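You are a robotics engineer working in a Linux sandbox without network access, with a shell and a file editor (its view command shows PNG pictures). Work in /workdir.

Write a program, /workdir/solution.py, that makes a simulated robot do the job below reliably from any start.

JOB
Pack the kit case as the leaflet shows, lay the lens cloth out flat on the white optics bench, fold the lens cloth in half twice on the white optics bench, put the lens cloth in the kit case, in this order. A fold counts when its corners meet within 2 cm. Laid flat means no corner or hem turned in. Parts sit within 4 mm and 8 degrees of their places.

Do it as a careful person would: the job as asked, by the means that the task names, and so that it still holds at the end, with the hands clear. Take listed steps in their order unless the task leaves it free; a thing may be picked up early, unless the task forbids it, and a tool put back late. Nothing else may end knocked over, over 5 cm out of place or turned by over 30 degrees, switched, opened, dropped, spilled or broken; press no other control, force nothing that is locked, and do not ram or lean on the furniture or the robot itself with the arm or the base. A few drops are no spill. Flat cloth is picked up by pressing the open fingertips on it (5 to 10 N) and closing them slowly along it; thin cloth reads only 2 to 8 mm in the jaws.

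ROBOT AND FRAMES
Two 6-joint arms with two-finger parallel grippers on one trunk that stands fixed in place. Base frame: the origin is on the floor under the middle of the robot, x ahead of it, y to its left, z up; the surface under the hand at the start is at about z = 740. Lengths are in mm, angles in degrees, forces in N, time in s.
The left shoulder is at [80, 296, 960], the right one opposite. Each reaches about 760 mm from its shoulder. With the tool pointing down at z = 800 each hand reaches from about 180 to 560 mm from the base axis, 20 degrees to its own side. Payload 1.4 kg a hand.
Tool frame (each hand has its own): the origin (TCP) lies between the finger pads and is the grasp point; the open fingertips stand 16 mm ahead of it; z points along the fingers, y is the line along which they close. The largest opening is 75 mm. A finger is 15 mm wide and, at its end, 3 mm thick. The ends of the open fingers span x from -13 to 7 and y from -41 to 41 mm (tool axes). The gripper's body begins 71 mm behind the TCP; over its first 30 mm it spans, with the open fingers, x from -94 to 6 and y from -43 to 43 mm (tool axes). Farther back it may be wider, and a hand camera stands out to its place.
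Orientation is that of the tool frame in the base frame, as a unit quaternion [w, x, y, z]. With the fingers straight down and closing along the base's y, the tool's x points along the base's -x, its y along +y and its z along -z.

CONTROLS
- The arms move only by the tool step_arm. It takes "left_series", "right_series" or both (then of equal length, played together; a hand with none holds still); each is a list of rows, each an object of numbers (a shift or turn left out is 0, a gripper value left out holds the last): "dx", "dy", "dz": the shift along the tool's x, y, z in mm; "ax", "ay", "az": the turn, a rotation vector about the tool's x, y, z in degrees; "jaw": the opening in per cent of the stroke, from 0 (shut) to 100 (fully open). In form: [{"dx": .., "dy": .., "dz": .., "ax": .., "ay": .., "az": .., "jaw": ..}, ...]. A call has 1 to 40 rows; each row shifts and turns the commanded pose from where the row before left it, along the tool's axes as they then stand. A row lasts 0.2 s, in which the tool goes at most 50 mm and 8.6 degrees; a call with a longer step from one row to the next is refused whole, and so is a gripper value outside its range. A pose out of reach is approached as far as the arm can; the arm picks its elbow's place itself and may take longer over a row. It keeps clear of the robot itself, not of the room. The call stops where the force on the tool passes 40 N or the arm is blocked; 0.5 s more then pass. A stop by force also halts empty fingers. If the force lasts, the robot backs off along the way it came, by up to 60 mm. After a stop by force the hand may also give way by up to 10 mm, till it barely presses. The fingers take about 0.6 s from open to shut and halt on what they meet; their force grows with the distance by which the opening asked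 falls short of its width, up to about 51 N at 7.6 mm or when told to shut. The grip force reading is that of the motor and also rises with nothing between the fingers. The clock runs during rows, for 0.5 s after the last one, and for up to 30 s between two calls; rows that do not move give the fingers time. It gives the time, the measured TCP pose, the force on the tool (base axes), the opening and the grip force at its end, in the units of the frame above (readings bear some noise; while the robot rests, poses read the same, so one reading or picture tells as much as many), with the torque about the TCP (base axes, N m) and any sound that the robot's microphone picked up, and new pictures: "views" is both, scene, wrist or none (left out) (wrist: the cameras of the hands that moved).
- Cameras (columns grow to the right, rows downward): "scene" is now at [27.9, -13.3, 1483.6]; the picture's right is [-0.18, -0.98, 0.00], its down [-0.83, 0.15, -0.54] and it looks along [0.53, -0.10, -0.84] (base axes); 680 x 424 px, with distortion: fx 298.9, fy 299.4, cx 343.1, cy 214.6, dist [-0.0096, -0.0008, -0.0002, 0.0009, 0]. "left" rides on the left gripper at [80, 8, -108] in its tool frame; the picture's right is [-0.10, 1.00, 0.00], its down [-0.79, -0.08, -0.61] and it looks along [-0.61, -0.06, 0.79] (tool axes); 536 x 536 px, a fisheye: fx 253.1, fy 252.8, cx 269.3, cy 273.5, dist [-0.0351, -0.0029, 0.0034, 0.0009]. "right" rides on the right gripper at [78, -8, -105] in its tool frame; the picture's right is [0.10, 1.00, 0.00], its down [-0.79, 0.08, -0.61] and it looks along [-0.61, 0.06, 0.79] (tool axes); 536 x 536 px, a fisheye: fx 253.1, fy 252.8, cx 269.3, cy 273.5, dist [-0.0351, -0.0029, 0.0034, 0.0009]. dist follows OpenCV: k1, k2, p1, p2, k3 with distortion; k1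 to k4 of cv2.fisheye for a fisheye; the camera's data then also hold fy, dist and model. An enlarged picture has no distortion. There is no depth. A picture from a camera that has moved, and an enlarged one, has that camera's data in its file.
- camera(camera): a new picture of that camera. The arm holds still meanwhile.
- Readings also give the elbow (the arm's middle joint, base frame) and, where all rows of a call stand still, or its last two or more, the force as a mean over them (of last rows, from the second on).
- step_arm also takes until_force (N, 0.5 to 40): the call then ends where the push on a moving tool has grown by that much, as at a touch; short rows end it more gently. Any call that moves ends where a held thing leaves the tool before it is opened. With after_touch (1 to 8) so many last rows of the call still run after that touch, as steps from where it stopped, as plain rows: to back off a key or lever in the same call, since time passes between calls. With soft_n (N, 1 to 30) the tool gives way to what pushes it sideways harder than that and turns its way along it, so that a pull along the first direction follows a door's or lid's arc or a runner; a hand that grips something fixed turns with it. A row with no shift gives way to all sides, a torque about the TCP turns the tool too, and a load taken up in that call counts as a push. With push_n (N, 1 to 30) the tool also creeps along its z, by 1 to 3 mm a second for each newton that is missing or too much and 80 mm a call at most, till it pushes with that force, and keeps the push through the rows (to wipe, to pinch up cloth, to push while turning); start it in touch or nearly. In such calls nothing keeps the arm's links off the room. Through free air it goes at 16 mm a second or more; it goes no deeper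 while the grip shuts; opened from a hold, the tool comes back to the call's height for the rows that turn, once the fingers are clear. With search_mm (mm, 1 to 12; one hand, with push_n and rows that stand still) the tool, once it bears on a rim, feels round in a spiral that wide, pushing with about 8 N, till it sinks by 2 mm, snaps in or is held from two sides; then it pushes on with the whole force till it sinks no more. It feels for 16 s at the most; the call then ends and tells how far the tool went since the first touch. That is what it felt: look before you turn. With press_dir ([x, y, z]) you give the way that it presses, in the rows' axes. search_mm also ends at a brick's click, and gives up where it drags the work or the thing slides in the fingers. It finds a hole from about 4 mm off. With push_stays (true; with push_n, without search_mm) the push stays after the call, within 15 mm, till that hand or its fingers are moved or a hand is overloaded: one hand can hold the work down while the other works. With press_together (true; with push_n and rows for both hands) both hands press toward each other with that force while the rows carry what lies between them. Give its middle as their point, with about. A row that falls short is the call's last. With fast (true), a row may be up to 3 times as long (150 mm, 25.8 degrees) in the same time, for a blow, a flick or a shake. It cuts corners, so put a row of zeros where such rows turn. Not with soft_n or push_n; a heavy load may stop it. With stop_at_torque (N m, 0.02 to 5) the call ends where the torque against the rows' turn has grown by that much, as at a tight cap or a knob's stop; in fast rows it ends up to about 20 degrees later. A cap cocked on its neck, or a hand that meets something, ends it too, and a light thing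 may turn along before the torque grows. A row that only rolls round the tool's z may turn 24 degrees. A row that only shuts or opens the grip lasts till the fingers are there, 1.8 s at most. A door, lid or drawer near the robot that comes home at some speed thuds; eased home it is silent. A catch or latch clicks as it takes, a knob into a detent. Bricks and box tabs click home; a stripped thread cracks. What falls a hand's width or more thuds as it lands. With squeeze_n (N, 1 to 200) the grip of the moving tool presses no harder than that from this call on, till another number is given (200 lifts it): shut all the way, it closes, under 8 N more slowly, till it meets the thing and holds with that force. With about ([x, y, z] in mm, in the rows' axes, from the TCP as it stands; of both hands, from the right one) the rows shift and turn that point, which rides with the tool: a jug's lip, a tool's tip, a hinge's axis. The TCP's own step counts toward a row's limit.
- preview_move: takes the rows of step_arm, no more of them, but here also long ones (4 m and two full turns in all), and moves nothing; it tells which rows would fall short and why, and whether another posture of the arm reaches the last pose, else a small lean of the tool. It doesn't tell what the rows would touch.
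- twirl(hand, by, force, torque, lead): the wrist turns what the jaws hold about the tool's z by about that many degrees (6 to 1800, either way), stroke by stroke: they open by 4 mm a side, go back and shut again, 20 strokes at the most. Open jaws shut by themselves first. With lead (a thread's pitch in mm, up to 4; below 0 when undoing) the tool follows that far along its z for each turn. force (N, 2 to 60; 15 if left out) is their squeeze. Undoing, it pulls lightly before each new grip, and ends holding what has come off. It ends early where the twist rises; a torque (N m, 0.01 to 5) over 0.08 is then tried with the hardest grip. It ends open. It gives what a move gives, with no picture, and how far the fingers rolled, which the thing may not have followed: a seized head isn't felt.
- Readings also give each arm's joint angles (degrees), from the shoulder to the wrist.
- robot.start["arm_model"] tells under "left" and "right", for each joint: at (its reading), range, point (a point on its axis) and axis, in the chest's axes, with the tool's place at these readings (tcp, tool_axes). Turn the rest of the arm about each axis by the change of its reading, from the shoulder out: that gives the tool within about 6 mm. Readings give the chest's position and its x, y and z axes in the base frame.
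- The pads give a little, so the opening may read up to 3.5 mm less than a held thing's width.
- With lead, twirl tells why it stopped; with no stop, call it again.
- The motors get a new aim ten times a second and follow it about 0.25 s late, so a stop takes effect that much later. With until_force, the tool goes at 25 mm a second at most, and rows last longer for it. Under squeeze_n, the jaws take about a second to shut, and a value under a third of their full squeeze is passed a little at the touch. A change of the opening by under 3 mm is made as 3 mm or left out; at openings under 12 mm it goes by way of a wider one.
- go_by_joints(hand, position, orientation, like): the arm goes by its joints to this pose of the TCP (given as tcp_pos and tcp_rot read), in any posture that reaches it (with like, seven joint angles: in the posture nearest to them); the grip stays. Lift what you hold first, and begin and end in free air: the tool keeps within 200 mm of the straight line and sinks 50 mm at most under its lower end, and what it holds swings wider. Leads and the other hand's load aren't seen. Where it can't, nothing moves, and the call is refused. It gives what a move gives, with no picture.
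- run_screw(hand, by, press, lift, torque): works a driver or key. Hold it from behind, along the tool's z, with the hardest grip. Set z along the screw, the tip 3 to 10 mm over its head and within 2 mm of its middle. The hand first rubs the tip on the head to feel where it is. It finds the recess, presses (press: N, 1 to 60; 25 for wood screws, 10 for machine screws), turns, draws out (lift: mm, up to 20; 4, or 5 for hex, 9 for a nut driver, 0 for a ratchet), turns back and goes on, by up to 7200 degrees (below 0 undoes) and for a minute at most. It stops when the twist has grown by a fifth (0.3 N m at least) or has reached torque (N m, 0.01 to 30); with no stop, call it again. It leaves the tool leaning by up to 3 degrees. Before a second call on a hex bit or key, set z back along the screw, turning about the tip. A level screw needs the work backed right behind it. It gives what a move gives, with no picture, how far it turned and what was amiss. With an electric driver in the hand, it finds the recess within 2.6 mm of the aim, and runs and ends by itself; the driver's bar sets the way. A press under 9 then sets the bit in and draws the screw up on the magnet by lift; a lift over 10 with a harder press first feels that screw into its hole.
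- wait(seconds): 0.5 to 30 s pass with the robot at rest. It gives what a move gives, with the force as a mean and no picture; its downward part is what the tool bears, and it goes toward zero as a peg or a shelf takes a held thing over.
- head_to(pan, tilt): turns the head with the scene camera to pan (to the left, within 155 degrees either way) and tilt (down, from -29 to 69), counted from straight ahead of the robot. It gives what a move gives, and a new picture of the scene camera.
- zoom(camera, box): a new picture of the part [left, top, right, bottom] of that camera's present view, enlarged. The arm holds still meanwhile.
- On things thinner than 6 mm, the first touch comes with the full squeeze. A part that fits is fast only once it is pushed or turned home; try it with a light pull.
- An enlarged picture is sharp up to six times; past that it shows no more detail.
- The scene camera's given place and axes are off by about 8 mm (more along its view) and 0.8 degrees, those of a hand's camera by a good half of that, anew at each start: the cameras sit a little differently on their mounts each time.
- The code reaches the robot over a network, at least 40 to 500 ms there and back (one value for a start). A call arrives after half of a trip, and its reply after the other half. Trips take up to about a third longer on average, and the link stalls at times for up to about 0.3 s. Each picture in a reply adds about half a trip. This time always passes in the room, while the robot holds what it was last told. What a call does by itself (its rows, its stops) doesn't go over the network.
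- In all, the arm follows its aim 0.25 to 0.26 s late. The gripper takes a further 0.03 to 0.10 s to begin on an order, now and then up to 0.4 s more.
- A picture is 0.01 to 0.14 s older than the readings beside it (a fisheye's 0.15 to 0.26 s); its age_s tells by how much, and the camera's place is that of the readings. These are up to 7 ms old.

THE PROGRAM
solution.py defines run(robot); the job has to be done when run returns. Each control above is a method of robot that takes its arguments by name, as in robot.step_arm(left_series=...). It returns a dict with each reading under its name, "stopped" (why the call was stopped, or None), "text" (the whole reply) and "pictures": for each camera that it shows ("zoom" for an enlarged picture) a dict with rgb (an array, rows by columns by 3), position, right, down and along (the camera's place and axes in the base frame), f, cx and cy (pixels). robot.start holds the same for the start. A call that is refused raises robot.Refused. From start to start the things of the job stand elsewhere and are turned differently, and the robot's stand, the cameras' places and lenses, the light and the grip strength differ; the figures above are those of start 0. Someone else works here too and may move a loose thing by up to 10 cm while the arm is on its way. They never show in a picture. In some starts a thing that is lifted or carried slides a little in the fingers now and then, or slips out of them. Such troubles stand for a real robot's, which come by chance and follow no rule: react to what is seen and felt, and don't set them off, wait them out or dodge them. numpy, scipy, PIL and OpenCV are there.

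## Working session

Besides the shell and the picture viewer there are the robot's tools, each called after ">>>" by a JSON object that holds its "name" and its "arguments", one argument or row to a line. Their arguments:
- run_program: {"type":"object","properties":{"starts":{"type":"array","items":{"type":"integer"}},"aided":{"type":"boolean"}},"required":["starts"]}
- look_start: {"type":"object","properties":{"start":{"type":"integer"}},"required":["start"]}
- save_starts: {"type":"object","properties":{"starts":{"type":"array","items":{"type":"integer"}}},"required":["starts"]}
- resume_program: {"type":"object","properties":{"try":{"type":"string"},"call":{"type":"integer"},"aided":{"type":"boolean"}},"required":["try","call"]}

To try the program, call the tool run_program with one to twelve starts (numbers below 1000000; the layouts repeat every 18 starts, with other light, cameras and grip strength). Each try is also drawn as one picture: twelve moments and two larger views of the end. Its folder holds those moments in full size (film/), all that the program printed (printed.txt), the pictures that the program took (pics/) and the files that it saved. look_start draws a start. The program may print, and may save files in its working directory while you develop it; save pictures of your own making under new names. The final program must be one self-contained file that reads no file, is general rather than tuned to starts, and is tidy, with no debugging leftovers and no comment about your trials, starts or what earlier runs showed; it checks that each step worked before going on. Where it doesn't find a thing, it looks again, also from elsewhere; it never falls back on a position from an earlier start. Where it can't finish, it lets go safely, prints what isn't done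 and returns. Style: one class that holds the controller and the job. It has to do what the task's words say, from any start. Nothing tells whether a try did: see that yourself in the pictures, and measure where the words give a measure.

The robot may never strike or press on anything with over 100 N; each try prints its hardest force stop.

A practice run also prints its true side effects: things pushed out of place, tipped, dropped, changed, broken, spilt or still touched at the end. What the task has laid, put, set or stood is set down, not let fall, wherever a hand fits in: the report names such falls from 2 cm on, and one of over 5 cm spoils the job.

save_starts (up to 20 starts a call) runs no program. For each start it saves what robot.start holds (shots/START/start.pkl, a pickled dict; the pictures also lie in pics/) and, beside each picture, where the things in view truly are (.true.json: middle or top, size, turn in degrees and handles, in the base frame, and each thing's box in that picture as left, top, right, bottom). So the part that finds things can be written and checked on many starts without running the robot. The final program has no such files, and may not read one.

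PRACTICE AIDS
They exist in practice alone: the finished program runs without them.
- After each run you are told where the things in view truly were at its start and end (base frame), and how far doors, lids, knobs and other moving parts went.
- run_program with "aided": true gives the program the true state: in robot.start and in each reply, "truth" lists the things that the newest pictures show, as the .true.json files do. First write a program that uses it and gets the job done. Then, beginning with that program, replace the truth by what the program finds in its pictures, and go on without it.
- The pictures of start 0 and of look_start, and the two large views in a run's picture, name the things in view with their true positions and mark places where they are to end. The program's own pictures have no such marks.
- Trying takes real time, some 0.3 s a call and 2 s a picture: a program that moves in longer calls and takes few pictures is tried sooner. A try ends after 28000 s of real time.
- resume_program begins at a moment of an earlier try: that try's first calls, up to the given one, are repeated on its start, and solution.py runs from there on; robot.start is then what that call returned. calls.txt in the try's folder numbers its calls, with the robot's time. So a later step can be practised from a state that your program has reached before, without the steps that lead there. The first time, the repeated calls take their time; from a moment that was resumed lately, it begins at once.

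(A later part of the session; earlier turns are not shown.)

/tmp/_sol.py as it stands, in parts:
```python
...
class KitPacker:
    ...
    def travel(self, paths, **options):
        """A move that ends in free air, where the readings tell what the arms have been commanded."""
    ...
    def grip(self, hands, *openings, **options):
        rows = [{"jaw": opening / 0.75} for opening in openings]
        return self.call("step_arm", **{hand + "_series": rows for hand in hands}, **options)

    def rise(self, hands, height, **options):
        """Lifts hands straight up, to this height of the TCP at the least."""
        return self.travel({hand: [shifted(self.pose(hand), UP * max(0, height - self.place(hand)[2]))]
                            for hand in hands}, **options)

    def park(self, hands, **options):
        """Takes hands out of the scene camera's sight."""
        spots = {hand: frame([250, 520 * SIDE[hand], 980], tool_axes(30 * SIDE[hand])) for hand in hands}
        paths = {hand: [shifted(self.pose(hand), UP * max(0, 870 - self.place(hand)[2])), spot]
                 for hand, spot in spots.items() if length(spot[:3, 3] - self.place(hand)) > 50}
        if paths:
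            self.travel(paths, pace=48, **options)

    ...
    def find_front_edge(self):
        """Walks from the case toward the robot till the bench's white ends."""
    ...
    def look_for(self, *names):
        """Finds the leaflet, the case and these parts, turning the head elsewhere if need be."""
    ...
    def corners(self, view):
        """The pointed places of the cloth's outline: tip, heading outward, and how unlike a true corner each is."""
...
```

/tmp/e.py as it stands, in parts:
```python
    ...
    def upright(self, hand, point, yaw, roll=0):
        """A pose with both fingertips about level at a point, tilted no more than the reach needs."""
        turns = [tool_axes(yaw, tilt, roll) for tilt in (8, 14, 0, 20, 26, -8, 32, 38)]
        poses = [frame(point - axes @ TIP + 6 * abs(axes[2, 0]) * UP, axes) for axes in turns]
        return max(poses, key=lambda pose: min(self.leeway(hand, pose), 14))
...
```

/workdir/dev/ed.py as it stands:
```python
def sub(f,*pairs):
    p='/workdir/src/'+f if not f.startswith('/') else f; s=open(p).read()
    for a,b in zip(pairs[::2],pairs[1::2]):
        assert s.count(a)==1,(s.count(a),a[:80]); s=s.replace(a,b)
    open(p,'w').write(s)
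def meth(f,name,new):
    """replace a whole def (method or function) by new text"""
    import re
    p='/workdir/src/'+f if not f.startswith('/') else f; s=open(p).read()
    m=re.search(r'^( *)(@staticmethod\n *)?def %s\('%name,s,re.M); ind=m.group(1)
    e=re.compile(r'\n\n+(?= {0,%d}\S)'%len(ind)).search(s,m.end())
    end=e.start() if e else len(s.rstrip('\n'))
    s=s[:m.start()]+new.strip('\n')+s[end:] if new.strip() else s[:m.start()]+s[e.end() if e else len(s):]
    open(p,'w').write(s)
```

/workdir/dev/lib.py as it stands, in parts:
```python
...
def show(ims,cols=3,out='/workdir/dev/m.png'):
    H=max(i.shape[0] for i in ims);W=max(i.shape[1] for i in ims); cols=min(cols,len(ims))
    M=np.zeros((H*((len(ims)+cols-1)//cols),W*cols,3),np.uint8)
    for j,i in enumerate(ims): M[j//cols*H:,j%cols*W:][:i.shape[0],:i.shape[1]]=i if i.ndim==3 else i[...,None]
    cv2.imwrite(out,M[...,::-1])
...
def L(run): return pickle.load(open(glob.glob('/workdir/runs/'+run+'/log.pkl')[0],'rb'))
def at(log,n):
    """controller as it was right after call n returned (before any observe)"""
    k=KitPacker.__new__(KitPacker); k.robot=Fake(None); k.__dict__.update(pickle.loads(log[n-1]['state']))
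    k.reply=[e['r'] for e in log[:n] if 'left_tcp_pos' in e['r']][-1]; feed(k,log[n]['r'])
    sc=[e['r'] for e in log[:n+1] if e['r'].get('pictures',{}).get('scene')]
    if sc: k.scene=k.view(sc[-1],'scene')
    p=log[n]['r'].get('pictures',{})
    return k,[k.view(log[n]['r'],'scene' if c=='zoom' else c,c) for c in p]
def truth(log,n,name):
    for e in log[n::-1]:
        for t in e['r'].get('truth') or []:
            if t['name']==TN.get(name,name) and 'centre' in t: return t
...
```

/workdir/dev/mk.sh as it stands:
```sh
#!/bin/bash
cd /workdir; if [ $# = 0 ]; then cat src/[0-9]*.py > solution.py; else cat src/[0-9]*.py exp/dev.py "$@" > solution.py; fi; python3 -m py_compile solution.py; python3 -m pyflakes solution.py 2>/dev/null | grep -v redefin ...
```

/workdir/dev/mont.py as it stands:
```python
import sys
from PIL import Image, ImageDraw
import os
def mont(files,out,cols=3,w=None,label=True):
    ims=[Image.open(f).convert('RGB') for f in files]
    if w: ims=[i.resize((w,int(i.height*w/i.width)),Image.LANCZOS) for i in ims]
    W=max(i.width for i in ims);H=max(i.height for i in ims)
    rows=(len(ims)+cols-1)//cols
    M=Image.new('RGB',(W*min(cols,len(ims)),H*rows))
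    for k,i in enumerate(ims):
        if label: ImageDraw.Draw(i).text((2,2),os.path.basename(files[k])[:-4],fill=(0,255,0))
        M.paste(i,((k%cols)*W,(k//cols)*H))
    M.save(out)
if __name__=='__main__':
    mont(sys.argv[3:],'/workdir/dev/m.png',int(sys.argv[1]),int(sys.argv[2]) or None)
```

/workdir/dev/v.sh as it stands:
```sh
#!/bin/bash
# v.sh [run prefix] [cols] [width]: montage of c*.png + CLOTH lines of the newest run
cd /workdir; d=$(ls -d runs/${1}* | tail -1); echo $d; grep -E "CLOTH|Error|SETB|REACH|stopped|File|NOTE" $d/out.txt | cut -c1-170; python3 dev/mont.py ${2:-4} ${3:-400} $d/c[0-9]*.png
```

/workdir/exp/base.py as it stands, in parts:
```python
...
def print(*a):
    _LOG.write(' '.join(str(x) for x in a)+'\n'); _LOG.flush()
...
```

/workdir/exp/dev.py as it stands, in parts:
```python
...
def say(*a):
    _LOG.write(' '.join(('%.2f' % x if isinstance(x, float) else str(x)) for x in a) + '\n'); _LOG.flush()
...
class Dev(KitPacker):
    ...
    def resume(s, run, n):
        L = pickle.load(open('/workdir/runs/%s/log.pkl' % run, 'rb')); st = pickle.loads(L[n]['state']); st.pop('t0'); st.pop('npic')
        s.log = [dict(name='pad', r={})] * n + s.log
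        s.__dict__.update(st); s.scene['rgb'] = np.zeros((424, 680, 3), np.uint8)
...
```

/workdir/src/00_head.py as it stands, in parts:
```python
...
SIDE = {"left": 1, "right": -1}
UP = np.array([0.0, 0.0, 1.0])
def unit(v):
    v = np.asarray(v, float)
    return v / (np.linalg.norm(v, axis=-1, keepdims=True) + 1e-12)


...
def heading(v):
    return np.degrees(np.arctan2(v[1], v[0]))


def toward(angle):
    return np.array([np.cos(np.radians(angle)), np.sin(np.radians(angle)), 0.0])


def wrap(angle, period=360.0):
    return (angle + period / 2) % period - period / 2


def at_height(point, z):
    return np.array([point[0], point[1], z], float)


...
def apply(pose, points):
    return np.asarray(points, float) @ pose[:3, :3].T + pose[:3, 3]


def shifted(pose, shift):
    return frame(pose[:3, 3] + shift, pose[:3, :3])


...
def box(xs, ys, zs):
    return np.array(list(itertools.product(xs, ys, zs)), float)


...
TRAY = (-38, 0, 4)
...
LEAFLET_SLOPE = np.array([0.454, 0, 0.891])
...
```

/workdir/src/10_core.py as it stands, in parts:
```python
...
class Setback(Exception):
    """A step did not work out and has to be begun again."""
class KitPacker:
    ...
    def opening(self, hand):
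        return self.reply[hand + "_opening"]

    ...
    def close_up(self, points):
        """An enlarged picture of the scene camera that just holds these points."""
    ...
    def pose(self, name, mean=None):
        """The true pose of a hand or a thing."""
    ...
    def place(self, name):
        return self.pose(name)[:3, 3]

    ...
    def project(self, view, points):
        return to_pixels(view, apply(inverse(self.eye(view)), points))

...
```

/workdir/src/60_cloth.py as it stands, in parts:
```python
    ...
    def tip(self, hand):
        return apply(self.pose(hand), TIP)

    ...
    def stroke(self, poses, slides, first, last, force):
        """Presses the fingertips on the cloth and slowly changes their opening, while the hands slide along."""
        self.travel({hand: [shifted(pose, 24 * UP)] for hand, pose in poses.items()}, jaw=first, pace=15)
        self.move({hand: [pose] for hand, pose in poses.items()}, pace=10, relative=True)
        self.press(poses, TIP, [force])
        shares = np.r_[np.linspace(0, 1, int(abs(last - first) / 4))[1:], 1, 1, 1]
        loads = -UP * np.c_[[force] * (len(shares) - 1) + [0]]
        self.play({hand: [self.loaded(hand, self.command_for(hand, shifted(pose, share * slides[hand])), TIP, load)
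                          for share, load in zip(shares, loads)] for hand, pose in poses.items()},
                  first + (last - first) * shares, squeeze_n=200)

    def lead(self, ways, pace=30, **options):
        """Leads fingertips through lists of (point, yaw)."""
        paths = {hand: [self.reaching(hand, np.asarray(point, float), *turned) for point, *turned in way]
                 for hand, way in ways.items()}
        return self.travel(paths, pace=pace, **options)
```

View /workdir/dev/m.png

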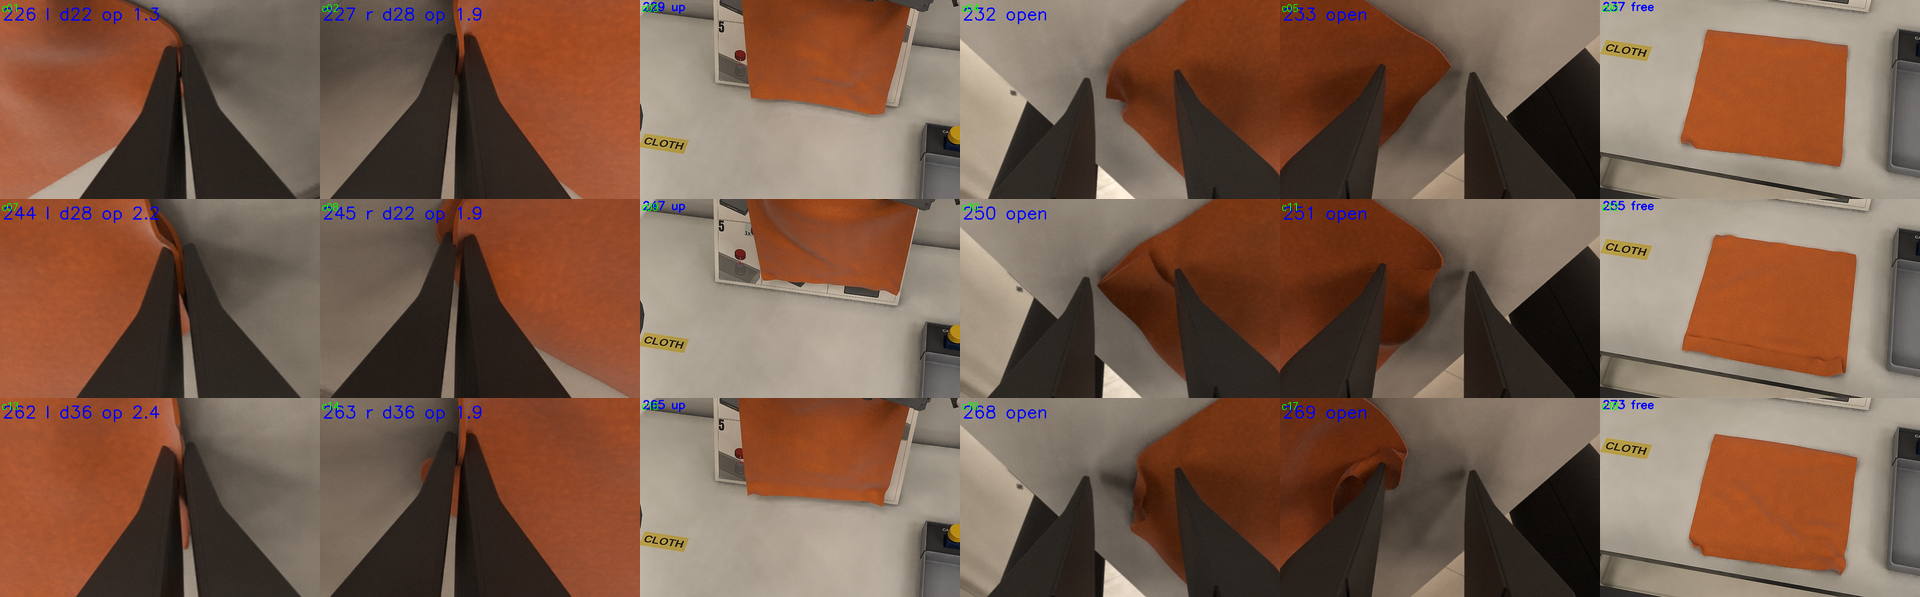

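```bash
cd /workdir
cat > exp/e15.py <<'E'
def main(k):
    k.resume('015_start4',219); L,R='left','right'; Y=70; X=310
    def both(*way,y=Y,**kw): k.lead({h:[([x,y+SIDE[h]*w/2,z],SIDE[h]*yaw) for x,z,w,yaw in way] for h in SIDE},**kw)
    def quad():
        cs=k.corners(k.close_up([X+150,Y,740]+box((-210,200),(-220,200),(0,))))
        return [max(cs,key=lambda c:c.tip@d).tip for d in ([1,1,0],[1,-1,0],[-1,1,0],[-1,-1,0])]
    def grasp(spec,span=48,z=741,roll=4):
        p={h:k.upright(h,at_height(t+(span/2-d)*toward(o),z),yaw,-roll*np.sign(wrap(o-yaw))) for h,(t,o,yaw,d) in spec.items()}
        k.travel({h:[shifted(p[h],60*UP)] for h in p},jaw=span)
        k.stroke(p,{h:-20*toward(spec[h][1]) for h in p},span,0,7); say('NOTE op',[k.opening(h) for h in p])
    def far():
        q=quad(); a=heading(q[0]-q[1])-90; grasp({h:(t,a+45*SIDE[h],a-45*SIDE[h],24) for h,t in zip(SIDE,q)}); return a
    say('NOTE leaflet',k.leaflet[:3,3],k.front_edge); F=k.leaflet[0,3]-35
    far()
    both((520,900,255,-70),(F-40,1050,265,-90),(F,1040,268,-90),rest=3); k.cl('up',[560,Y,900],200)
    both((F-70,995,272,-90),(X+30,775,274,-110),(X-10,746,274,-120),pace=20)
    k.grip(SIDE,14,40); k.rise(SIDE,800,pace=15); k.park(SIDE); k.cl('laid',[X+150,Y,740],190)
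    far(); both((X+290,752,274,-45),pace=12); k.grip(SIDE,14,40); k.rise(SIDE,830,pace=15); k.cl('dragged',[X+150,Y,740],190)
    a=far(); q=quad()
    b=heading(q[2]-q[3])-90; goal={h:at_height(t-14*toward(b+135*SIDE[h]),749) for h,t in zip(SIDE,q[2:])}
    k.lead({h:[((k.tip(h)+goal[h])/2+120*UP,a-90*SIDE[h]),(goal[h],b-120*SIDE[h])] for h in SIDE},pace=20)
    k.grip(SIDE,14,40); k.rise(SIDE,800,pace=15); k.park(SIDE); k.cl('fold1',[X+75,Y,740],150)
    q=quad(); m=(q[0]+q[2])/2; g=(q[1]+q[3])/2; along=unit(m-g); a=heading(along)-90
    grasp({L:(m,a+90,a,26)},z=742,roll=6); k.w(L,'op %.1f'%k.opening(L),130)
    goal=at_height(g+16*along,756)
    k.lead({L:[((k.tip(L)+goal)/2+120*UP,a)]},pace=20); k.cl('mid',[X+75,Y,740],150)
    k.lead({L:[(goal,a)]},pace=20); k.w(L,'down',180)
    k.grip([L],16,40); k.w(L,'open',180)
    k.rise([L],800,pace=15); k.park(SIDE); k.cl('fold2',[X+75,Y-75,740],100)
    q=quad(); o=heading(q[3]-q[0]); grasp({R:(q[3],o,o+90,38)},span=56,z=744,roll=8); k.w(R,'op %.1f'%k.opening(R),130)
    T=apply(k.pose('case'),TRAY); d=toward(heading(k.pose('case')[:3,0])-45)
    k.lead({R:[(k.tip(R)-60*d+120*UP,45),(k.tip(R)-90*d+250*UP,45),(T-115*d+245*UP,45)]},rest=3); k.cl('over',T+100*UP,150)
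    k.lead({R:[(T-115*d+200*UP,45),(T-60*d+160*UP,45),(T+80*d+14*UP,45)]},pace=15); k.w(R,'down',180)
    k.grip([R],22,40); k.rise([R],830,pace=15); k.park(SIDE); k.cl('stowed',T,120)
E
dev/mk.sh exp/e15.py
```

```text
(no output)
```

>>> {"name": "resume_program", "arguments": {
  "try": "015_start4",
  "call": 219,
  "aided": true
}}

```text
start 4: the program ran to its end; ended at 442 s after 19 calls; force stops 0; side effects: lens cloth is still touched; picture: runs/019_start4/film.png
truly, at the start (base frame, mm): vision camera middle [477.0, -101.0, 765.0], turned 147.0 degrees; camera lens middle [536.0, 35.0, 765.0], turned -97.0 degrees; dust cap middle [482.0, 60.0, 748.0], turned -76.0 degrees; lens cap middle [574.0, -24.0, 748.0], turned 88.0 degrees; lens cloth middle [486.0, 295.0, 760.0], its own corners [[434.0, 344.0, 741.0], [494.0, 303.0, 741.0], [594.0, 205.0, 741.0], [458.0, 271.0, 774.0]], 19% lying open; white optics bench top [555.0, 70.0, 740.0], turned -90.0 degrees; kit case top [410.0, -255.0, 744.0], turned -90.0 degrees; kit case middle [448.0, -255.0, 757.0], turned -90.0 degrees
truly, at the end (base frame, mm): vision camera middle [559.0, -207.0, 769.0], turned 89.0 degrees; camera lens middle [557.0, -313.0, 769.0], turned -128.0 degrees; dust cap middle [559.0, -207.0, 798.0], turned -106.0 degrees; lens cloth middle [415.0, 88.0, 742.0], its own corners [[488.0, 227.0, 741.0], [580.0, -41.0, 741.0], [287.0, -72.0, 745.0], [258.0, 213.0, 751.0]], 96% lying open; white optics bench top [555.0, 70.0, 740.0], turned -90.0 degrees; kit case top [412.0, -258.0, 744.0], turned -91.0 degrees; kit case middle [450.0, -258.0, 757.0], turned -91.0 degrees; leaflet middle [749.0, 117.0, 873.0], turned -90.0 degrees
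EXC
```

```bash
cd /workdir; dev/v.sh 019 5 380
```

```text
runs/019_start4
NOTE leaflet [697. 108. 740.] 265.40
NOTE op [1.6, 1.8]
CLOTH 227 up [[630, 218, 758], [655, -73, 751], [650, -61, 1037], [644, 203, 1042]] 0.10 1042.00 sides [292. 286. 264. 285.] 
CLOTH 232 laid [[500, 221, 741], [587, -50, 741], [294, -81, 745], [265, 204, 751]] 0.96 763.00 sides [285. 295. 287. 236.] 
  File "solution.py", line 1248, in run
  File "solution.py", line 1281, in main
  File "solution.py", line 1275, in far
  File "solution.py", line 1273, in grasp
    k.stroke(p,{h:-20*toward(spec[h][1]) for h in p},span,0,7); say('NOTE op',[k.opening(h) for h in p])
  File "solution.py", line 1193, in stroke
  File "solution.py", line 711, in play
  File "solution.py", line 1223, in call
  File "solution.py", line 302, in call
```

View /workdir/dev/m.png

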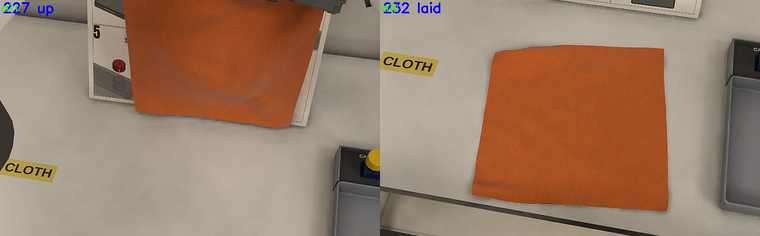

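```bash
cd /workdir; tail -32 runs/019_start4/out.txt | grep -v "^ " | cut -c1-220; cat > /tmp/a.py <<'E'
exec(open('dev/lib.py').read())
log=L('019_start4'); ims=[]
for n in (227,232):
    k,(v,)=at(log,n); im=v['rgb'].copy()
    u=k.project(v,apply(k.leaflet,[[0,210,0],[0,-210,0],298*LEAFLET_SLOPE-[0,210,0],298*LEAFLET_SLOPE+[0,210,0]])).astype(np.int32); cv2.polylines(im,[u],True,(0,0,255),1); ims.append(im)
for r in ('010_start1','010_start10','009_start16','009_start0'):
    log=L(r); k,(v,)=at(log,2); kk=at(log,12)[0]; k.leaflet=kk.leaflet; im=v['rgb'].copy()
    u=k.project(v,apply(k.leaflet,[[0,210,0],[0,-210,0],298*LEAFLET_SLOPE-[0,210,0],298*LEAFLET_SLOPE+[0,210,0]])).astype(np.int32); cv2.polylines(im,[u],True,(0,0,255),1); ims.append(im)
    e=at(log,len(log)-1)[0]; t=truth(log,len(log)-1,'leaflet'); print(r,k.leaflet[:3,3],t and t['centre'],e.front_edge,e.place('case')-truth(log,len(log)-1,'case')['centre'])
show(ims,3)
E
python3 /tmp/a.py
```

```text
Refused: row 14 steps farther than a row can; nothing moved

010_start1 [656.  77. 740.] [737.0, 77.0, 873.0] 302.5671084992128 [  8.3   4.2 -17. ]
010_start10 [656.  99. 740.] [735.0, 81.0, 873.0] 259.5561725051381 [ 11.1   4.2 -17. ]
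009_start16 [636.  83. 740.] [706.0, 94.0, 873.0] 312.72740342360305 [  9.8  -0.7 -17. ]
009_start0 [621. 154. 740.] [717.0, 151.0, 873.0] 246.82745160032158 [ -1.2  -1.4 -17. ]
```

View /workdir/dev/m.png

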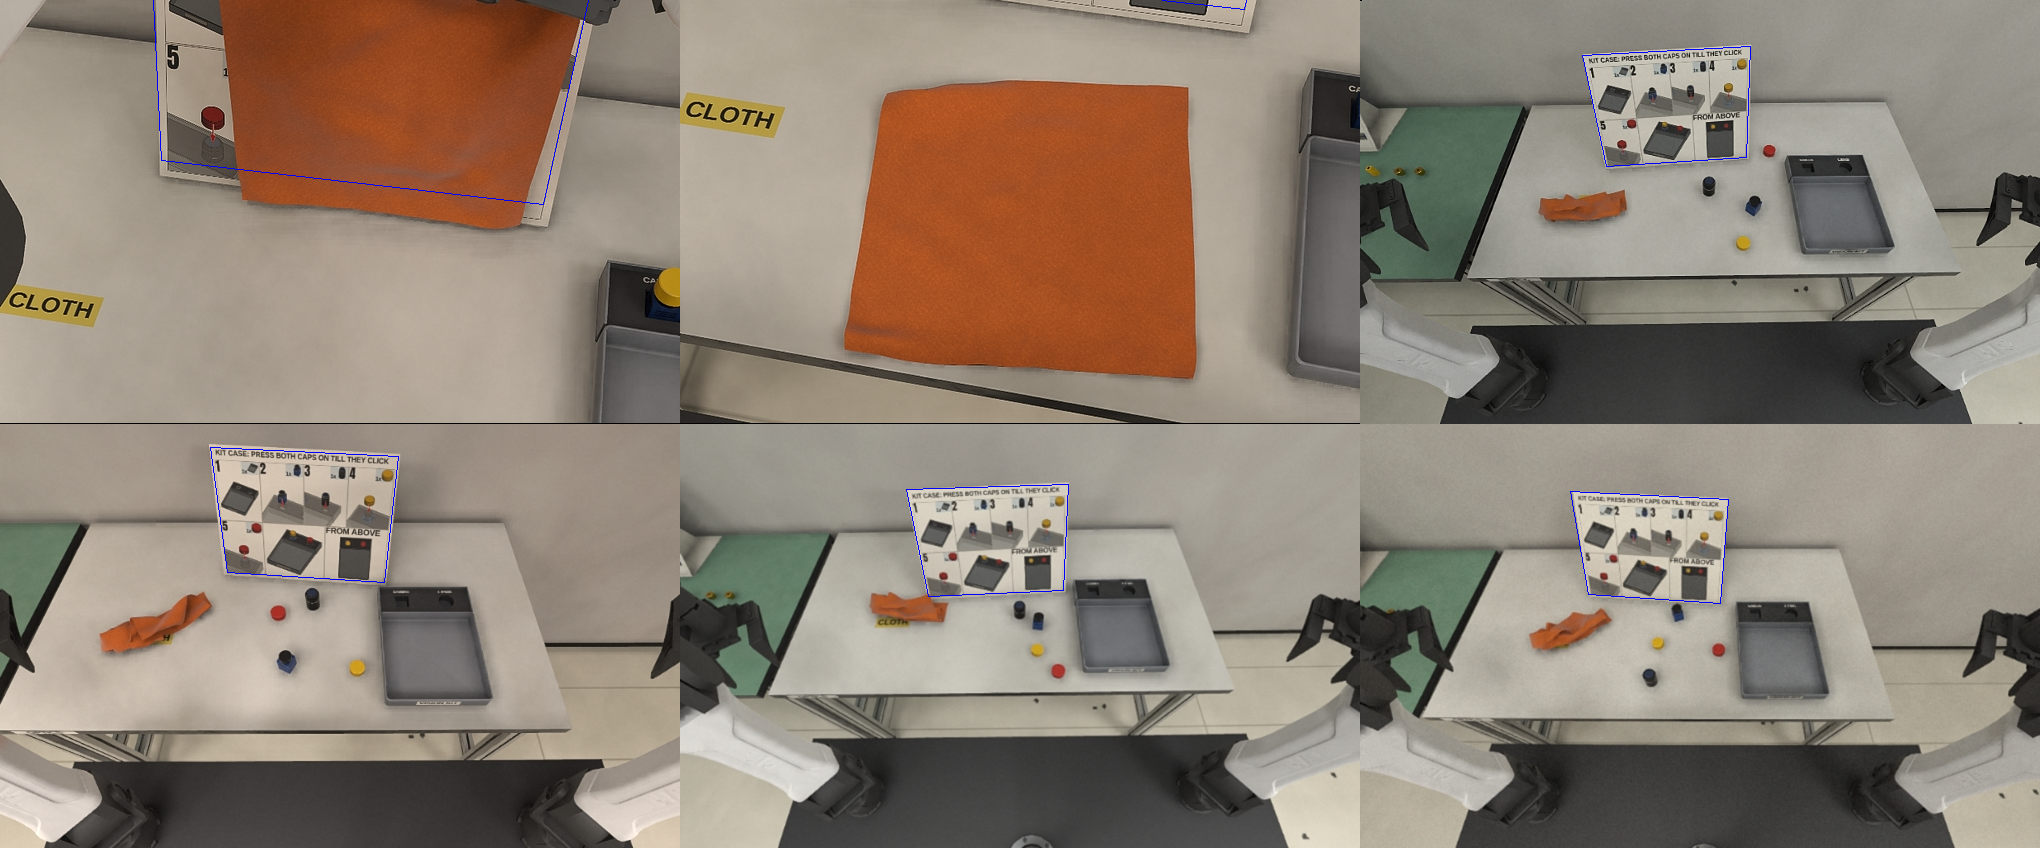

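```bash
cd /workdir; cat > /tmp/e.py <<'E'
exec(open('dev/ed.py').read())
sub('60_cloth.py','''[1:], 1, 1, 1]
        loads = -UP * np.c_[[force] * (len(shares) - 1) + [0]]
''','''[1:], np.ones(5)]
        loads = -force * UP * np.minimum(np.arange(len(shares))[::-1, None] / 3, 1)
''')
sub('/workdir/exp/e15.py',"    say('NOTE leaflet'","    k.look_for(); k.front_edge=k.find_front_edge(); say('NOTE leaflet'",
"both((520,900,255,-70),(F-40,1050,265,-90),(F,1040,268,-90),rest=3)","both((500,900,255,-70),(F-100,1050,265,-90),(F-30,1050,268,-90)); both((F,1032,270,-90),pace=6,rest=2)",
"both((F-70,995,272,-90),(X+30,775,274,-110)","both((F-85,1003,272,-90),(X+20,780,274,-110)")
E
python3 /tmp/e.py; dev/mk.sh exp/e15.py
```

```text
(no output)
```

>>> {"name": "resume_program", "arguments": {
  "try": "015_start4",
  "call": 219,
  "aided": true
}}

```text
start 4: the program ran to its end; ended at 541 s after 71 calls; force stops 0; side effects: none; picture: runs/020_start4/film.png
truly, at the start (base frame, mm): vision camera middle [477.0, -101.0, 765.0], turned 147.0 degrees; camera lens middle [536.0, 35.0, 765.0], turned -97.0 degrees; dust cap middle [482.0, 60.0, 748.0], turned -76.0 degrees; lens cap middle [574.0, -24.0, 748.0], turned 88.0 degrees; lens cloth middle [486.0, 295.0, 760.0], its own corners [[434.0, 344.0, 741.0], [494.0, 303.0, 741.0], [594.0, 205.0, 741.0], [458.0, 271.0, 774.0]], 19% lying open; white optics bench top [555.0, 70.0, 740.0], turned -90.0 degrees; kit case top [410.0, -255.0, 744.0], turned -90.0 degrees; kit case middle [448.0, -255.0, 757.0], turned -90.0 degrees
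truly, at the end (base frame, mm): vision camera middle [559.0, -207.0, 769.0], turned 89.0 degrees; camera lens middle [557.0, -313.0, 769.0], turned -128.0 degrees; dust cap middle [559.0, -207.0, 798.0], turned -106.0 degrees; lens cap middle [558.0, -313.0, 797.0], turned 53.0 degrees; lens cloth middle [300.0, -227.0, 752.0], its own corners [[245.0, -205.0, 737.0], [222.0, -223.0, 745.0], [462.0, -329.0, 758.0], [241.0, -332.0, 685.0]], 38% lying open; white optics bench top [555.0, 70.0, 740.0], turned -90.0 degrees; kit case top [412.0, -258.0, 744.0], turned -91.0 degrees; kit case middle [450.0, -258.0, 757.0], turned -91.0 degrees
```

```bash
cd /workdir; dev/v.sh 020 5 380
```

```text
runs/020_start4
NOTE leaflet [675. 103. 740.] 150.02
NOTE op [1.8, 1.4]
CLOTH 232 up [[615, 216, 753], [637, -74, 743], [634, -66, 1032], [627, 201, 1035]] 0.08 1036.00 sides [291. 289. 267. 283.] 
CLOTH 237 laid [[551, 236, 743], [585, -55, 742], [294, -83, 748], [265, 198, 755]] 0.99 756.00 sides [293. 292. 283. 289.] 
NOTE op [1.8, 1.8]
CLOTH 247 dragged [[597, 217, 746], [606, -74, 745], [314, -80, 748], [309, 206, 754]] 1.00 755.00 sides [291. 292. 286. 288.] 
NOTE op [0.0, 1.8]
CLOTH 259 fold1 [[544, 89, 741], [333, -76, 746], [279, -73, 747], [333, 207, 750]] 0.64 768.00 sides [268.  54. 285. 242.] 
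NOTE op [1.9]
CLOTH 268 mid [[451, 84, 741], [332, -58, 745], [275, -51, 747], [405, 77, 840]] 0.33 891.00 sides [185.  57. 205. 109.] 
CLOTH 275 fold2 [[429, 46, 762], [331, -58, 743], [275, -51, 748], [376, -6, 760]] 0.27 798.00 sides [144.  57. 111.  74.] 
NOTE op [1.8]
CLOTH 284 over [[244, -165, 727], [220, -136, 746], [335, -192, 995], [253, -248, 727]] 0.18 995.00 sides [ 42. 280. 286.  83.] 
CLOTH 290 stowed [[255, -217, 737], [232, -235, 745], [472, -341, 758], [251, -344, 685]] 0.38 795.00 sides [ 30. 263. 233. 137.] 
```

View /workdir/dev/m.png

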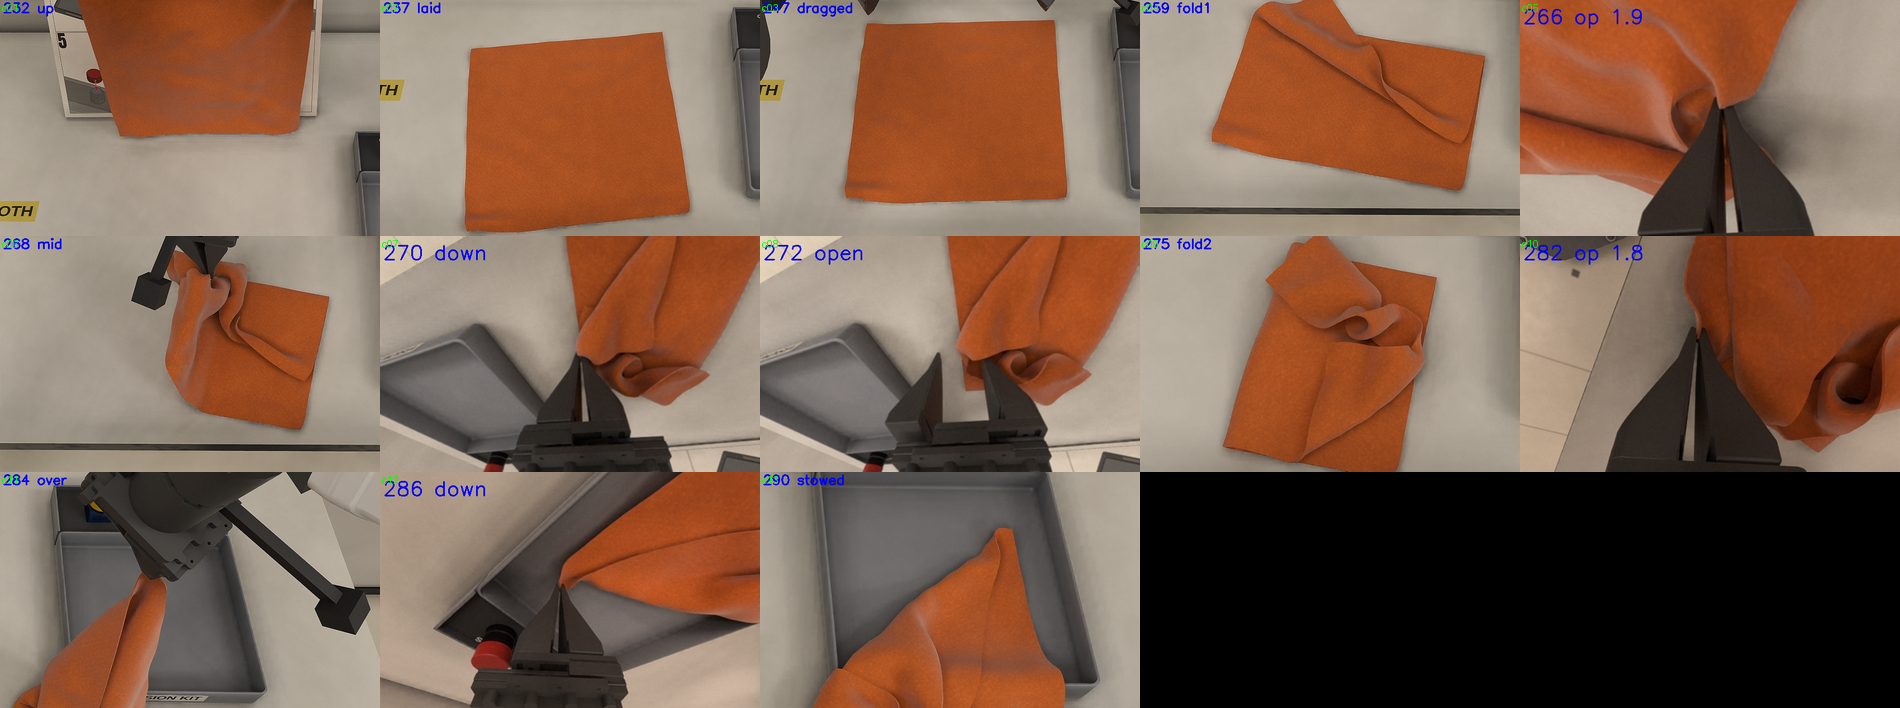

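```bash
cd /workdir
cat > exp/e16.py <<'E'
L,R='left','right'; Y=70; X=310
def quad(k):
    cs=k.corners(k.close_up([X+150,Y,740]+box((-210,200),(-220,200),(0,))))
    return [max(cs,key=lambda c:c.tip@d).tip for d in ([1,1,0],[1,-1,0],[-1,1,0],[-1,-1,0])]
def grasp(k,spec,span=48,z=741,roll=4,least=.6):
    for i in range(3):
        p={h:k.upright(h,at_height(t+(span/2-d-5*i)*toward(o),z),yaw,-roll*np.sign(wrap(o-yaw))) for h,(t,o,yaw,d) in spec.items()}
        k.rise(p,790); k.travel({h:[shifted(p[h],60*UP)] for h in p},jaw=span)
        k.stroke(p,{h:-20*toward(spec[h][1]) for h in p},span,0,7); say('NOTE op',[k.opening(h) for h in p])
        spec={h:s for h,s in spec.items() if k.opening(h)<least}
        if not spec: return
    raise Setback('grasp')
def fold1(k):
    q=quad(k); a=heading(q[0]-q[1])-90; grasp(k,{h:(t,a+45*SIDE[h],a-45*SIDE[h],25) for h,t in zip(SIDE,q)}); q=quad(k)
    b=heading(q[2]-q[3])-90; goal={h:at_height(t-14*toward(b+135*SIDE[h]),749) for h,t in zip(SIDE,q[2:])}
    k.lead({h:[((k.tip(h)+goal[h])/2+120*UP,a-90*SIDE[h]),(goal[h],b-120*SIDE[h])] for h in SIDE},pace=20)
    k.grip(SIDE,14,40); k.rise(SIDE,800,pace=15); k.park(SIDE); k.cl('fold1',[X+75,Y,740],150)
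def fold2(k):
    q=quad(k); m=(q[0]+q[2])/2; g=(q[1]+q[3])/2; along=unit(m-g); a=heading(along)-90
    grasp(k,{L:(m,a+90,a,26)},z=742,roll=6); k.w(L,'op %.1f'%k.opening(L),130)
    goal=at_height(g+16*along,756)
    k.lead({L:[((k.tip(L)+goal)/2+120*UP,a)]},pace=20); k.cl('mid',[X+75,Y,740],150)
    k.lead({L:[(goal,a)]},pace=20); k.w(L,'down',180)
    k.grip([L],16,40); k.w(L,'open',180)
    k.rise([L],800,pace=15); k.park(SIDE); k.cl('fold2',[X+75,Y-75,740],100)
def stow(k):
    q=quad(k); o=heading(q[3]-q[0]); grasp(k,{R:(q[3],o,o+90,38)},span=56,z=744,roll=8); k.w(R,'op %.1f'%k.opening(R),130)
    T=apply(k.pose('case'),TRAY); d=toward(heading(k.pose('case')[:3,0])-135)
    k.lead({R:[(k.tip(R)-60*d+120*UP,-45),(k.tip(R)-90*d+250*UP,-45),(T-115*d+245*UP,-45)]},rest=3); k.cl('over',T+100*UP,150)
    k.lead({R:[(T-115*d+200*UP,-45),(T-60*d+160*UP,-45),(T+80*d+14*UP,-45)]},pace=15); k.w(R,'down',180)
    k.grip([R],22,40); k.rise([R],830,pace=15); k.park(SIDE); k.cl('stowed',T,120)
def main(k):
    k.resume('020_start4',247); fold1(k); fold2(k); stow(k)
E
dev/mk.sh exp/e16.py
```

```text
(no output)
```

>>> {"name": "resume_program", "arguments": {
  "try": "020_start4",
  "call": 247,
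  "aided": true
}}

```text
start 4: the program ran to its end; ended at 567 s after 58 calls; force stops 0; side effects: none; picture: runs/021_start4/film.png
truly, at the start (base frame, mm): vision camera middle [477.0, -101.0, 765.0], turned 147.0 degrees; camera lens middle [536.0, 35.0, 765.0], turned -97.0 degrees; dust cap middle [482.0, 60.0, 748.0], turned -76.0 degrees; lens cap middle [574.0, -24.0, 748.0], turned 88.0 degrees; lens cloth middle [486.0, 295.0, 760.0], its own corners [[434.0, 344.0, 741.0], [494.0, 303.0, 741.0], [594.0, 205.0, 741.0], [458.0, 271.0, 774.0]], 19% lying open; white optics bench top [555.0, 70.0, 740.0], turned -90.0 degrees; kit case top [410.0, -255.0, 744.0], turned -90.0 degrees; kit case middle [448.0, -255.0, 757.0], turned -90.0 degrees
truly, at the end (base frame, mm): vision camera middle [559.0, -207.0, 769.0], turned 89.0 degrees; camera lens middle [557.0, -313.0, 769.0], turned -128.0 degrees; dust cap middle [559.0, -207.0, 798.0], turned -106.0 degrees; lens cap middle [558.0, -313.0, 797.0], turned 53.0 degrees; lens cloth middle [436.0, -147.0, 759.0], its own corners [[478.0, -23.0, 745.0], [513.0, -104.0, 766.0], [352.0, -315.0, 752.0], [333.0, -125.0, 747.0]], 33% lying open; white optics bench top [555.0, 70.0, 740.0], turned -90.0 degrees; kit case top [412.0, -258.0, 744.0], turned -91.0 degrees; kit case middle [450.0, -258.0, 757.0], turned -91.0 degrees
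```

```bash
cd /workdir; dev/v.sh 021 5 380
```

```text
runs/021_start4
NOTE op [0.0, 1.8]
NOTE op [0.0]
NOTE op [2.2]
CLOTH 272 fold1 [[369, 212, 746], [345, -48, 763], [299, -59, 747], [320, 225, 750]] 0.50 763.00 sides [262.  50. 285.  51.] 
NOTE op [1.8]
CLOTH 282 mid [[354, 51, 837], [345, -48, 763], [299, -58, 747], [302, 164, 741]] 0.38 875.00 sides [124.  50. 222. 157.] 
CLOTH 289 fold2 [[358, -43, 752], [352, -60, 754], [299, -59, 747], [282, 93, 741]] 0.32 775.00 sides [ 18.  53. 153. 156.] 
NOTE op [1.8]
CLOTH 299 over [[486, -34, 745], [525, -57, 756], [503, -189, 990], [350, -141, 756]] 0.21 990.00 sides [ 47. 270. 284. 173.] 
CLOTH 305 stowed [[488, -35, 745], [523, -116, 766], [362, -327, 752], [343, -137, 747]] 0.33 790.00 sides [ 91. 266. 191. 177.] 
```

View /workdir/dev/m.png

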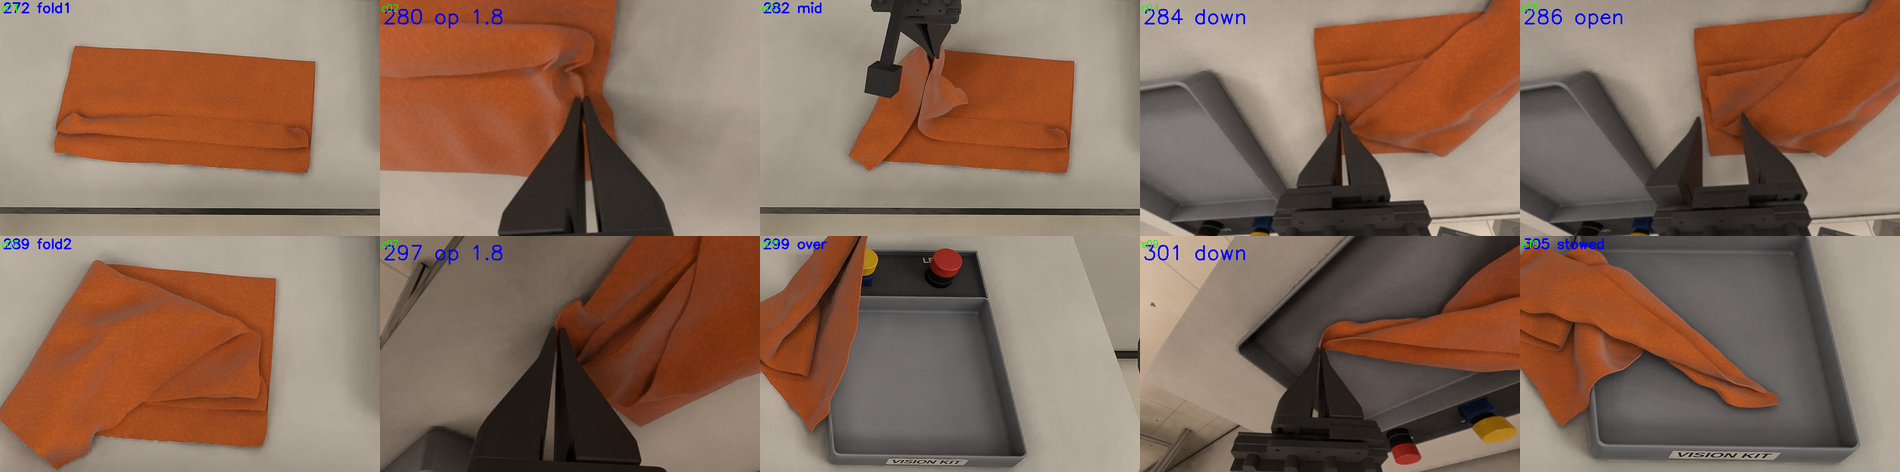

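```bash
cd /workdir; cat > dev/tips.py <<'E'
exec(open('dev/lib.py').read())
for run in sys.argv[1:]:
    log=L(run+'*')
    for n,e in enumerate(log):
        if e['name']=='step_arm' and e['args'].get('squeeze_n')==200:
            for h in SIDE:
                if h+'_series' in e['args']:
                    o=[]
                    for m in (n-2,n-1,n):
                        k,_=at(log,m); w=k.opening(h)/2+1; P=k.pose(h); s=np.sign(-P[2,0])*5.5
                        t=apply(P,[[s,w,16],[s,-w,16]]); o.append('%s z%s F%d'%(t.mean(0)[:2].round().astype(int),(t[:,2]-740).round(1),k.reply[h+'_contact_force'][2]))
                    print(run,n,h[0],'tilt %2.0f'%np.degrees(np.arccos(-P[2,2])),' | '.join(o),'op',k.opening(h))
E
python3 dev/tips.py 016 017 018 020 021; grep -E "^26[6-9]|^270" runs/021_start4/out.txt
```

```text
016 224 l tilt 15 [573 151] z[-0.3 -0.5] F1 | [573 152] z[-1.6 -1.7] F7 | [562 139] z[0.3 0.2] F2 op 2.2
016 224 r tilt  8 [ 539 -125] z[2.1 1.9] F2 | [ 538 -125] z[-0.5 -1.3] F8 | [ 529 -109] z[1.9 1.8] F1 op 2.4
016 244 l tilt  9 [355 171] z[0.9 0.7] F7 | [354 171] z[0.6 0.3] F7 | [353 158] z[2.5 2.2] F5 op 6.6
017 246 l tilt  8 [308 158] z[2. 2.] F1 | [308 158] z[1. 1.] F5 | [293 174] z[2.2 3.1] F0 op 70.1
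017 256 l tilt 38 [317 220] z[2.2 2.1] F2 | [317 223] z[1. 1.] F6 | [315 219] z[2.5 2.5] F1 op 2.6
018 225 l tilt 21 [588 157] z[-1.3  2.1] F0 | [587 158] z[-3.1  0.3] F10 | [575 147] z[0.9 1.1] F1 op 1.3
018 225 r tilt 15 [ 550 -130] z[6.2 2.7] F0 | [ 550 -130] z[ 2.1 -1.2] F6 | [ 539 -120] z[3.9 3.6] F-1 op 1.9
018 243 l tilt 15 [561 226] z[1.  4.4] F0 | [559 226] z[-2.6  0.4] F4 | [549 212] z[0.4 0.7] F0 op 2.2
018 243 r tilt 21 [572 -74] z[4.6 0.9] F3 | [571 -74] z[ 1.9 -1.2] F8 | [562 -62] z[4.1 3.8] F0 op 1.9
018 261 l tilt  9 [542 198] z[0.1 3.6] F0 | [541 199] z[-3.1  0.2] F8 | [532 188] z[-0.2  0. ] F0 op 2.4
018 261 r tilt 15 [541 -82] z[4.6 0.9] F1 | [540 -82] z[ 1.6 -1.7] F7 | [529 -72] z[2.1 1.9] F1 op 1.9
020 229 l tilt 21 [587 154] z[0.5 4.1] F1 | [586 156] z[-3.1  0.3] F8 | [576 143] z[-0.   0.2] F1 op 1.8
020 229 r tilt 15 [ 556 -131] z[11.4  7.9] F1 | [ 552 -129] z[ 2.3 -1.5] F5 | [ 542 -123] z[3.9 3.6] F0 op 1.4
020 243 l tilt  9 [554 237] z[0.2 3.4] F0 | [552 239] z[-2.9  0.5] F6 | [544 225] z[-0.1  0.1] F1 op 1.8
020 243 r tilt 27 [585 -58] z[4.5 1. ] F2 | [584 -61] z[ 1.6 -1.7] F5 | [575 -50] z[3.9 3.6] F0 op 1.8
020 253 l tilt 20 [603 219] z[-0.1  3.4] F0 | [601 221] z[-3.   0.1] F10 | [590 208] z[-0.3 -0.2] F1 op 0.0
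020 253 r tilt 33 [607 -79] z[4.6 1.1] F2 | [607 -81] z[ 1.7 -1.7] F5 | [598 -68] z[4.  3.7] F0 op 1.8
020 265 l tilt 10 [434 185] z[0.8 6.1] F0 | [433 187] z[-2.1  3. ] F6 | [429 168] z[3.6 4. ] F2 op 1.9
020 281 r tilt 11 [293 -51] z[8.6 0.7] F1 | [292 -53] z[ 6.9 -0.5] F4 | [309 -47] z[6.4 5.9] F0 op 1.8
021 254 l tilt 21 [601 219] z[-0.3  3.2] F0 | [600 221] z[-2.8  0.5] F6 | [592 208] z[-0.2 -0.1] F1 op 0.0
021 254 r tilt 33 [606 -77] z[5.4 1.8] F1 | [606 -80] z[ 2.2 -1.3] F7 | [597 -68] z[3.9 3.6] F0 op 1.8
021 260 l tilt 20 [596 216] z[-0.2  3.2] F1 | [595 217] z[-3.1  0.3] F5 | [586 204] z[0.2 0.3] F1 op 0.0
021 266 l tilt 21 [594 213] z[-2.   1.5] F1 | [594 213] z[-2.5  0.9] F6 | [583 202] z[-0.6 -0.4] F1 op 2.2
021 279 l tilt  9 [395 223] z[-0.8  4.6] F0 | [395 225] z[-1.8  3.3] F6 | [390 207] z[6.7 7.1] F4 op 1.8
021 296 r tilt 11 [309 -48] z[8.7 0.5] F5 | [308 -49] z[ 7.4 -0.1] F3 | [323 -38] z[5.  4.5] F0 op 1.8
266 t494/51 l [583.5 202.8 756.4] yaw -44 tilt 21 F [-2 -1  1] op 2.2 squee=200   
267 zoom {'camera': 'scene', 'box': [226, 168, 414, 285]}
268 t499/63 l [352.3 209.6 765.2] yaw -122 tilt 1 F [-1  1  0] op 2.1    
268 t499/63 r [348.  -49.6 769.7] yaw -243 tilt 2 F [1 1 0] op 1.6    
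269 t505/77 l [350.1 211.4 764.2] yaw -122 tilt 1 F [0 0 0] op 40.2    
269 t505/77 r [345.4 -53.6 767.8] yaw -242 tilt 1 F [0 0 0] op 39.7    
270 t506/80 l [346.3 212.3 796.1] yaw -122 tilt 1 F [-1  1  0] op 40.2    
270 t506/80 r [345.6 -54.4 798.3] yaw -242 tilt 1 F [-1  0 -1] op 39.7    
```

```bash
cd /workdir; cat > /tmp/a.py <<'E'
exec(open('dev/lib.py').read())
log=L('021_start4'); ims=[]
for n in (248,267,272):
    k,(v,)=at(log,n); print(truth(log,n,'lens cloth')['own_corners'],[c.tip[:2].round().tolist() for c in k.corners(v)]); ims.append(v['rgb'])
show(ims,3)
E
python3 /tmp/a.py
```

```text
[[587.0, 229.0, 746.0], [596.0, -62.0, 745.0], [304.0, -68.0, 748.0], [299.0, 218.0, 754.0]] [[606.0, 216.0], [322.0, 212.0], [319.0, -77.0], [610.0, -75.0]]
[[576.0, 209.0, 742.0], [588.0, -52.0, 749.0], [317.0, -54.0, 748.0], [321.0, 230.0, 754.0]] [[343.0, 223.0], [333.0, -64.0], [603.0, -82.0]]
[[359.0, 224.0, 746.0], [335.0, -36.0, 763.0], [289.0, -47.0, 747.0], [310.0, 237.0, 750.0]] [[469.0, 223.0], [331.0, 229.0], [305.0, -58.0], [445.0, -73.0]]
```

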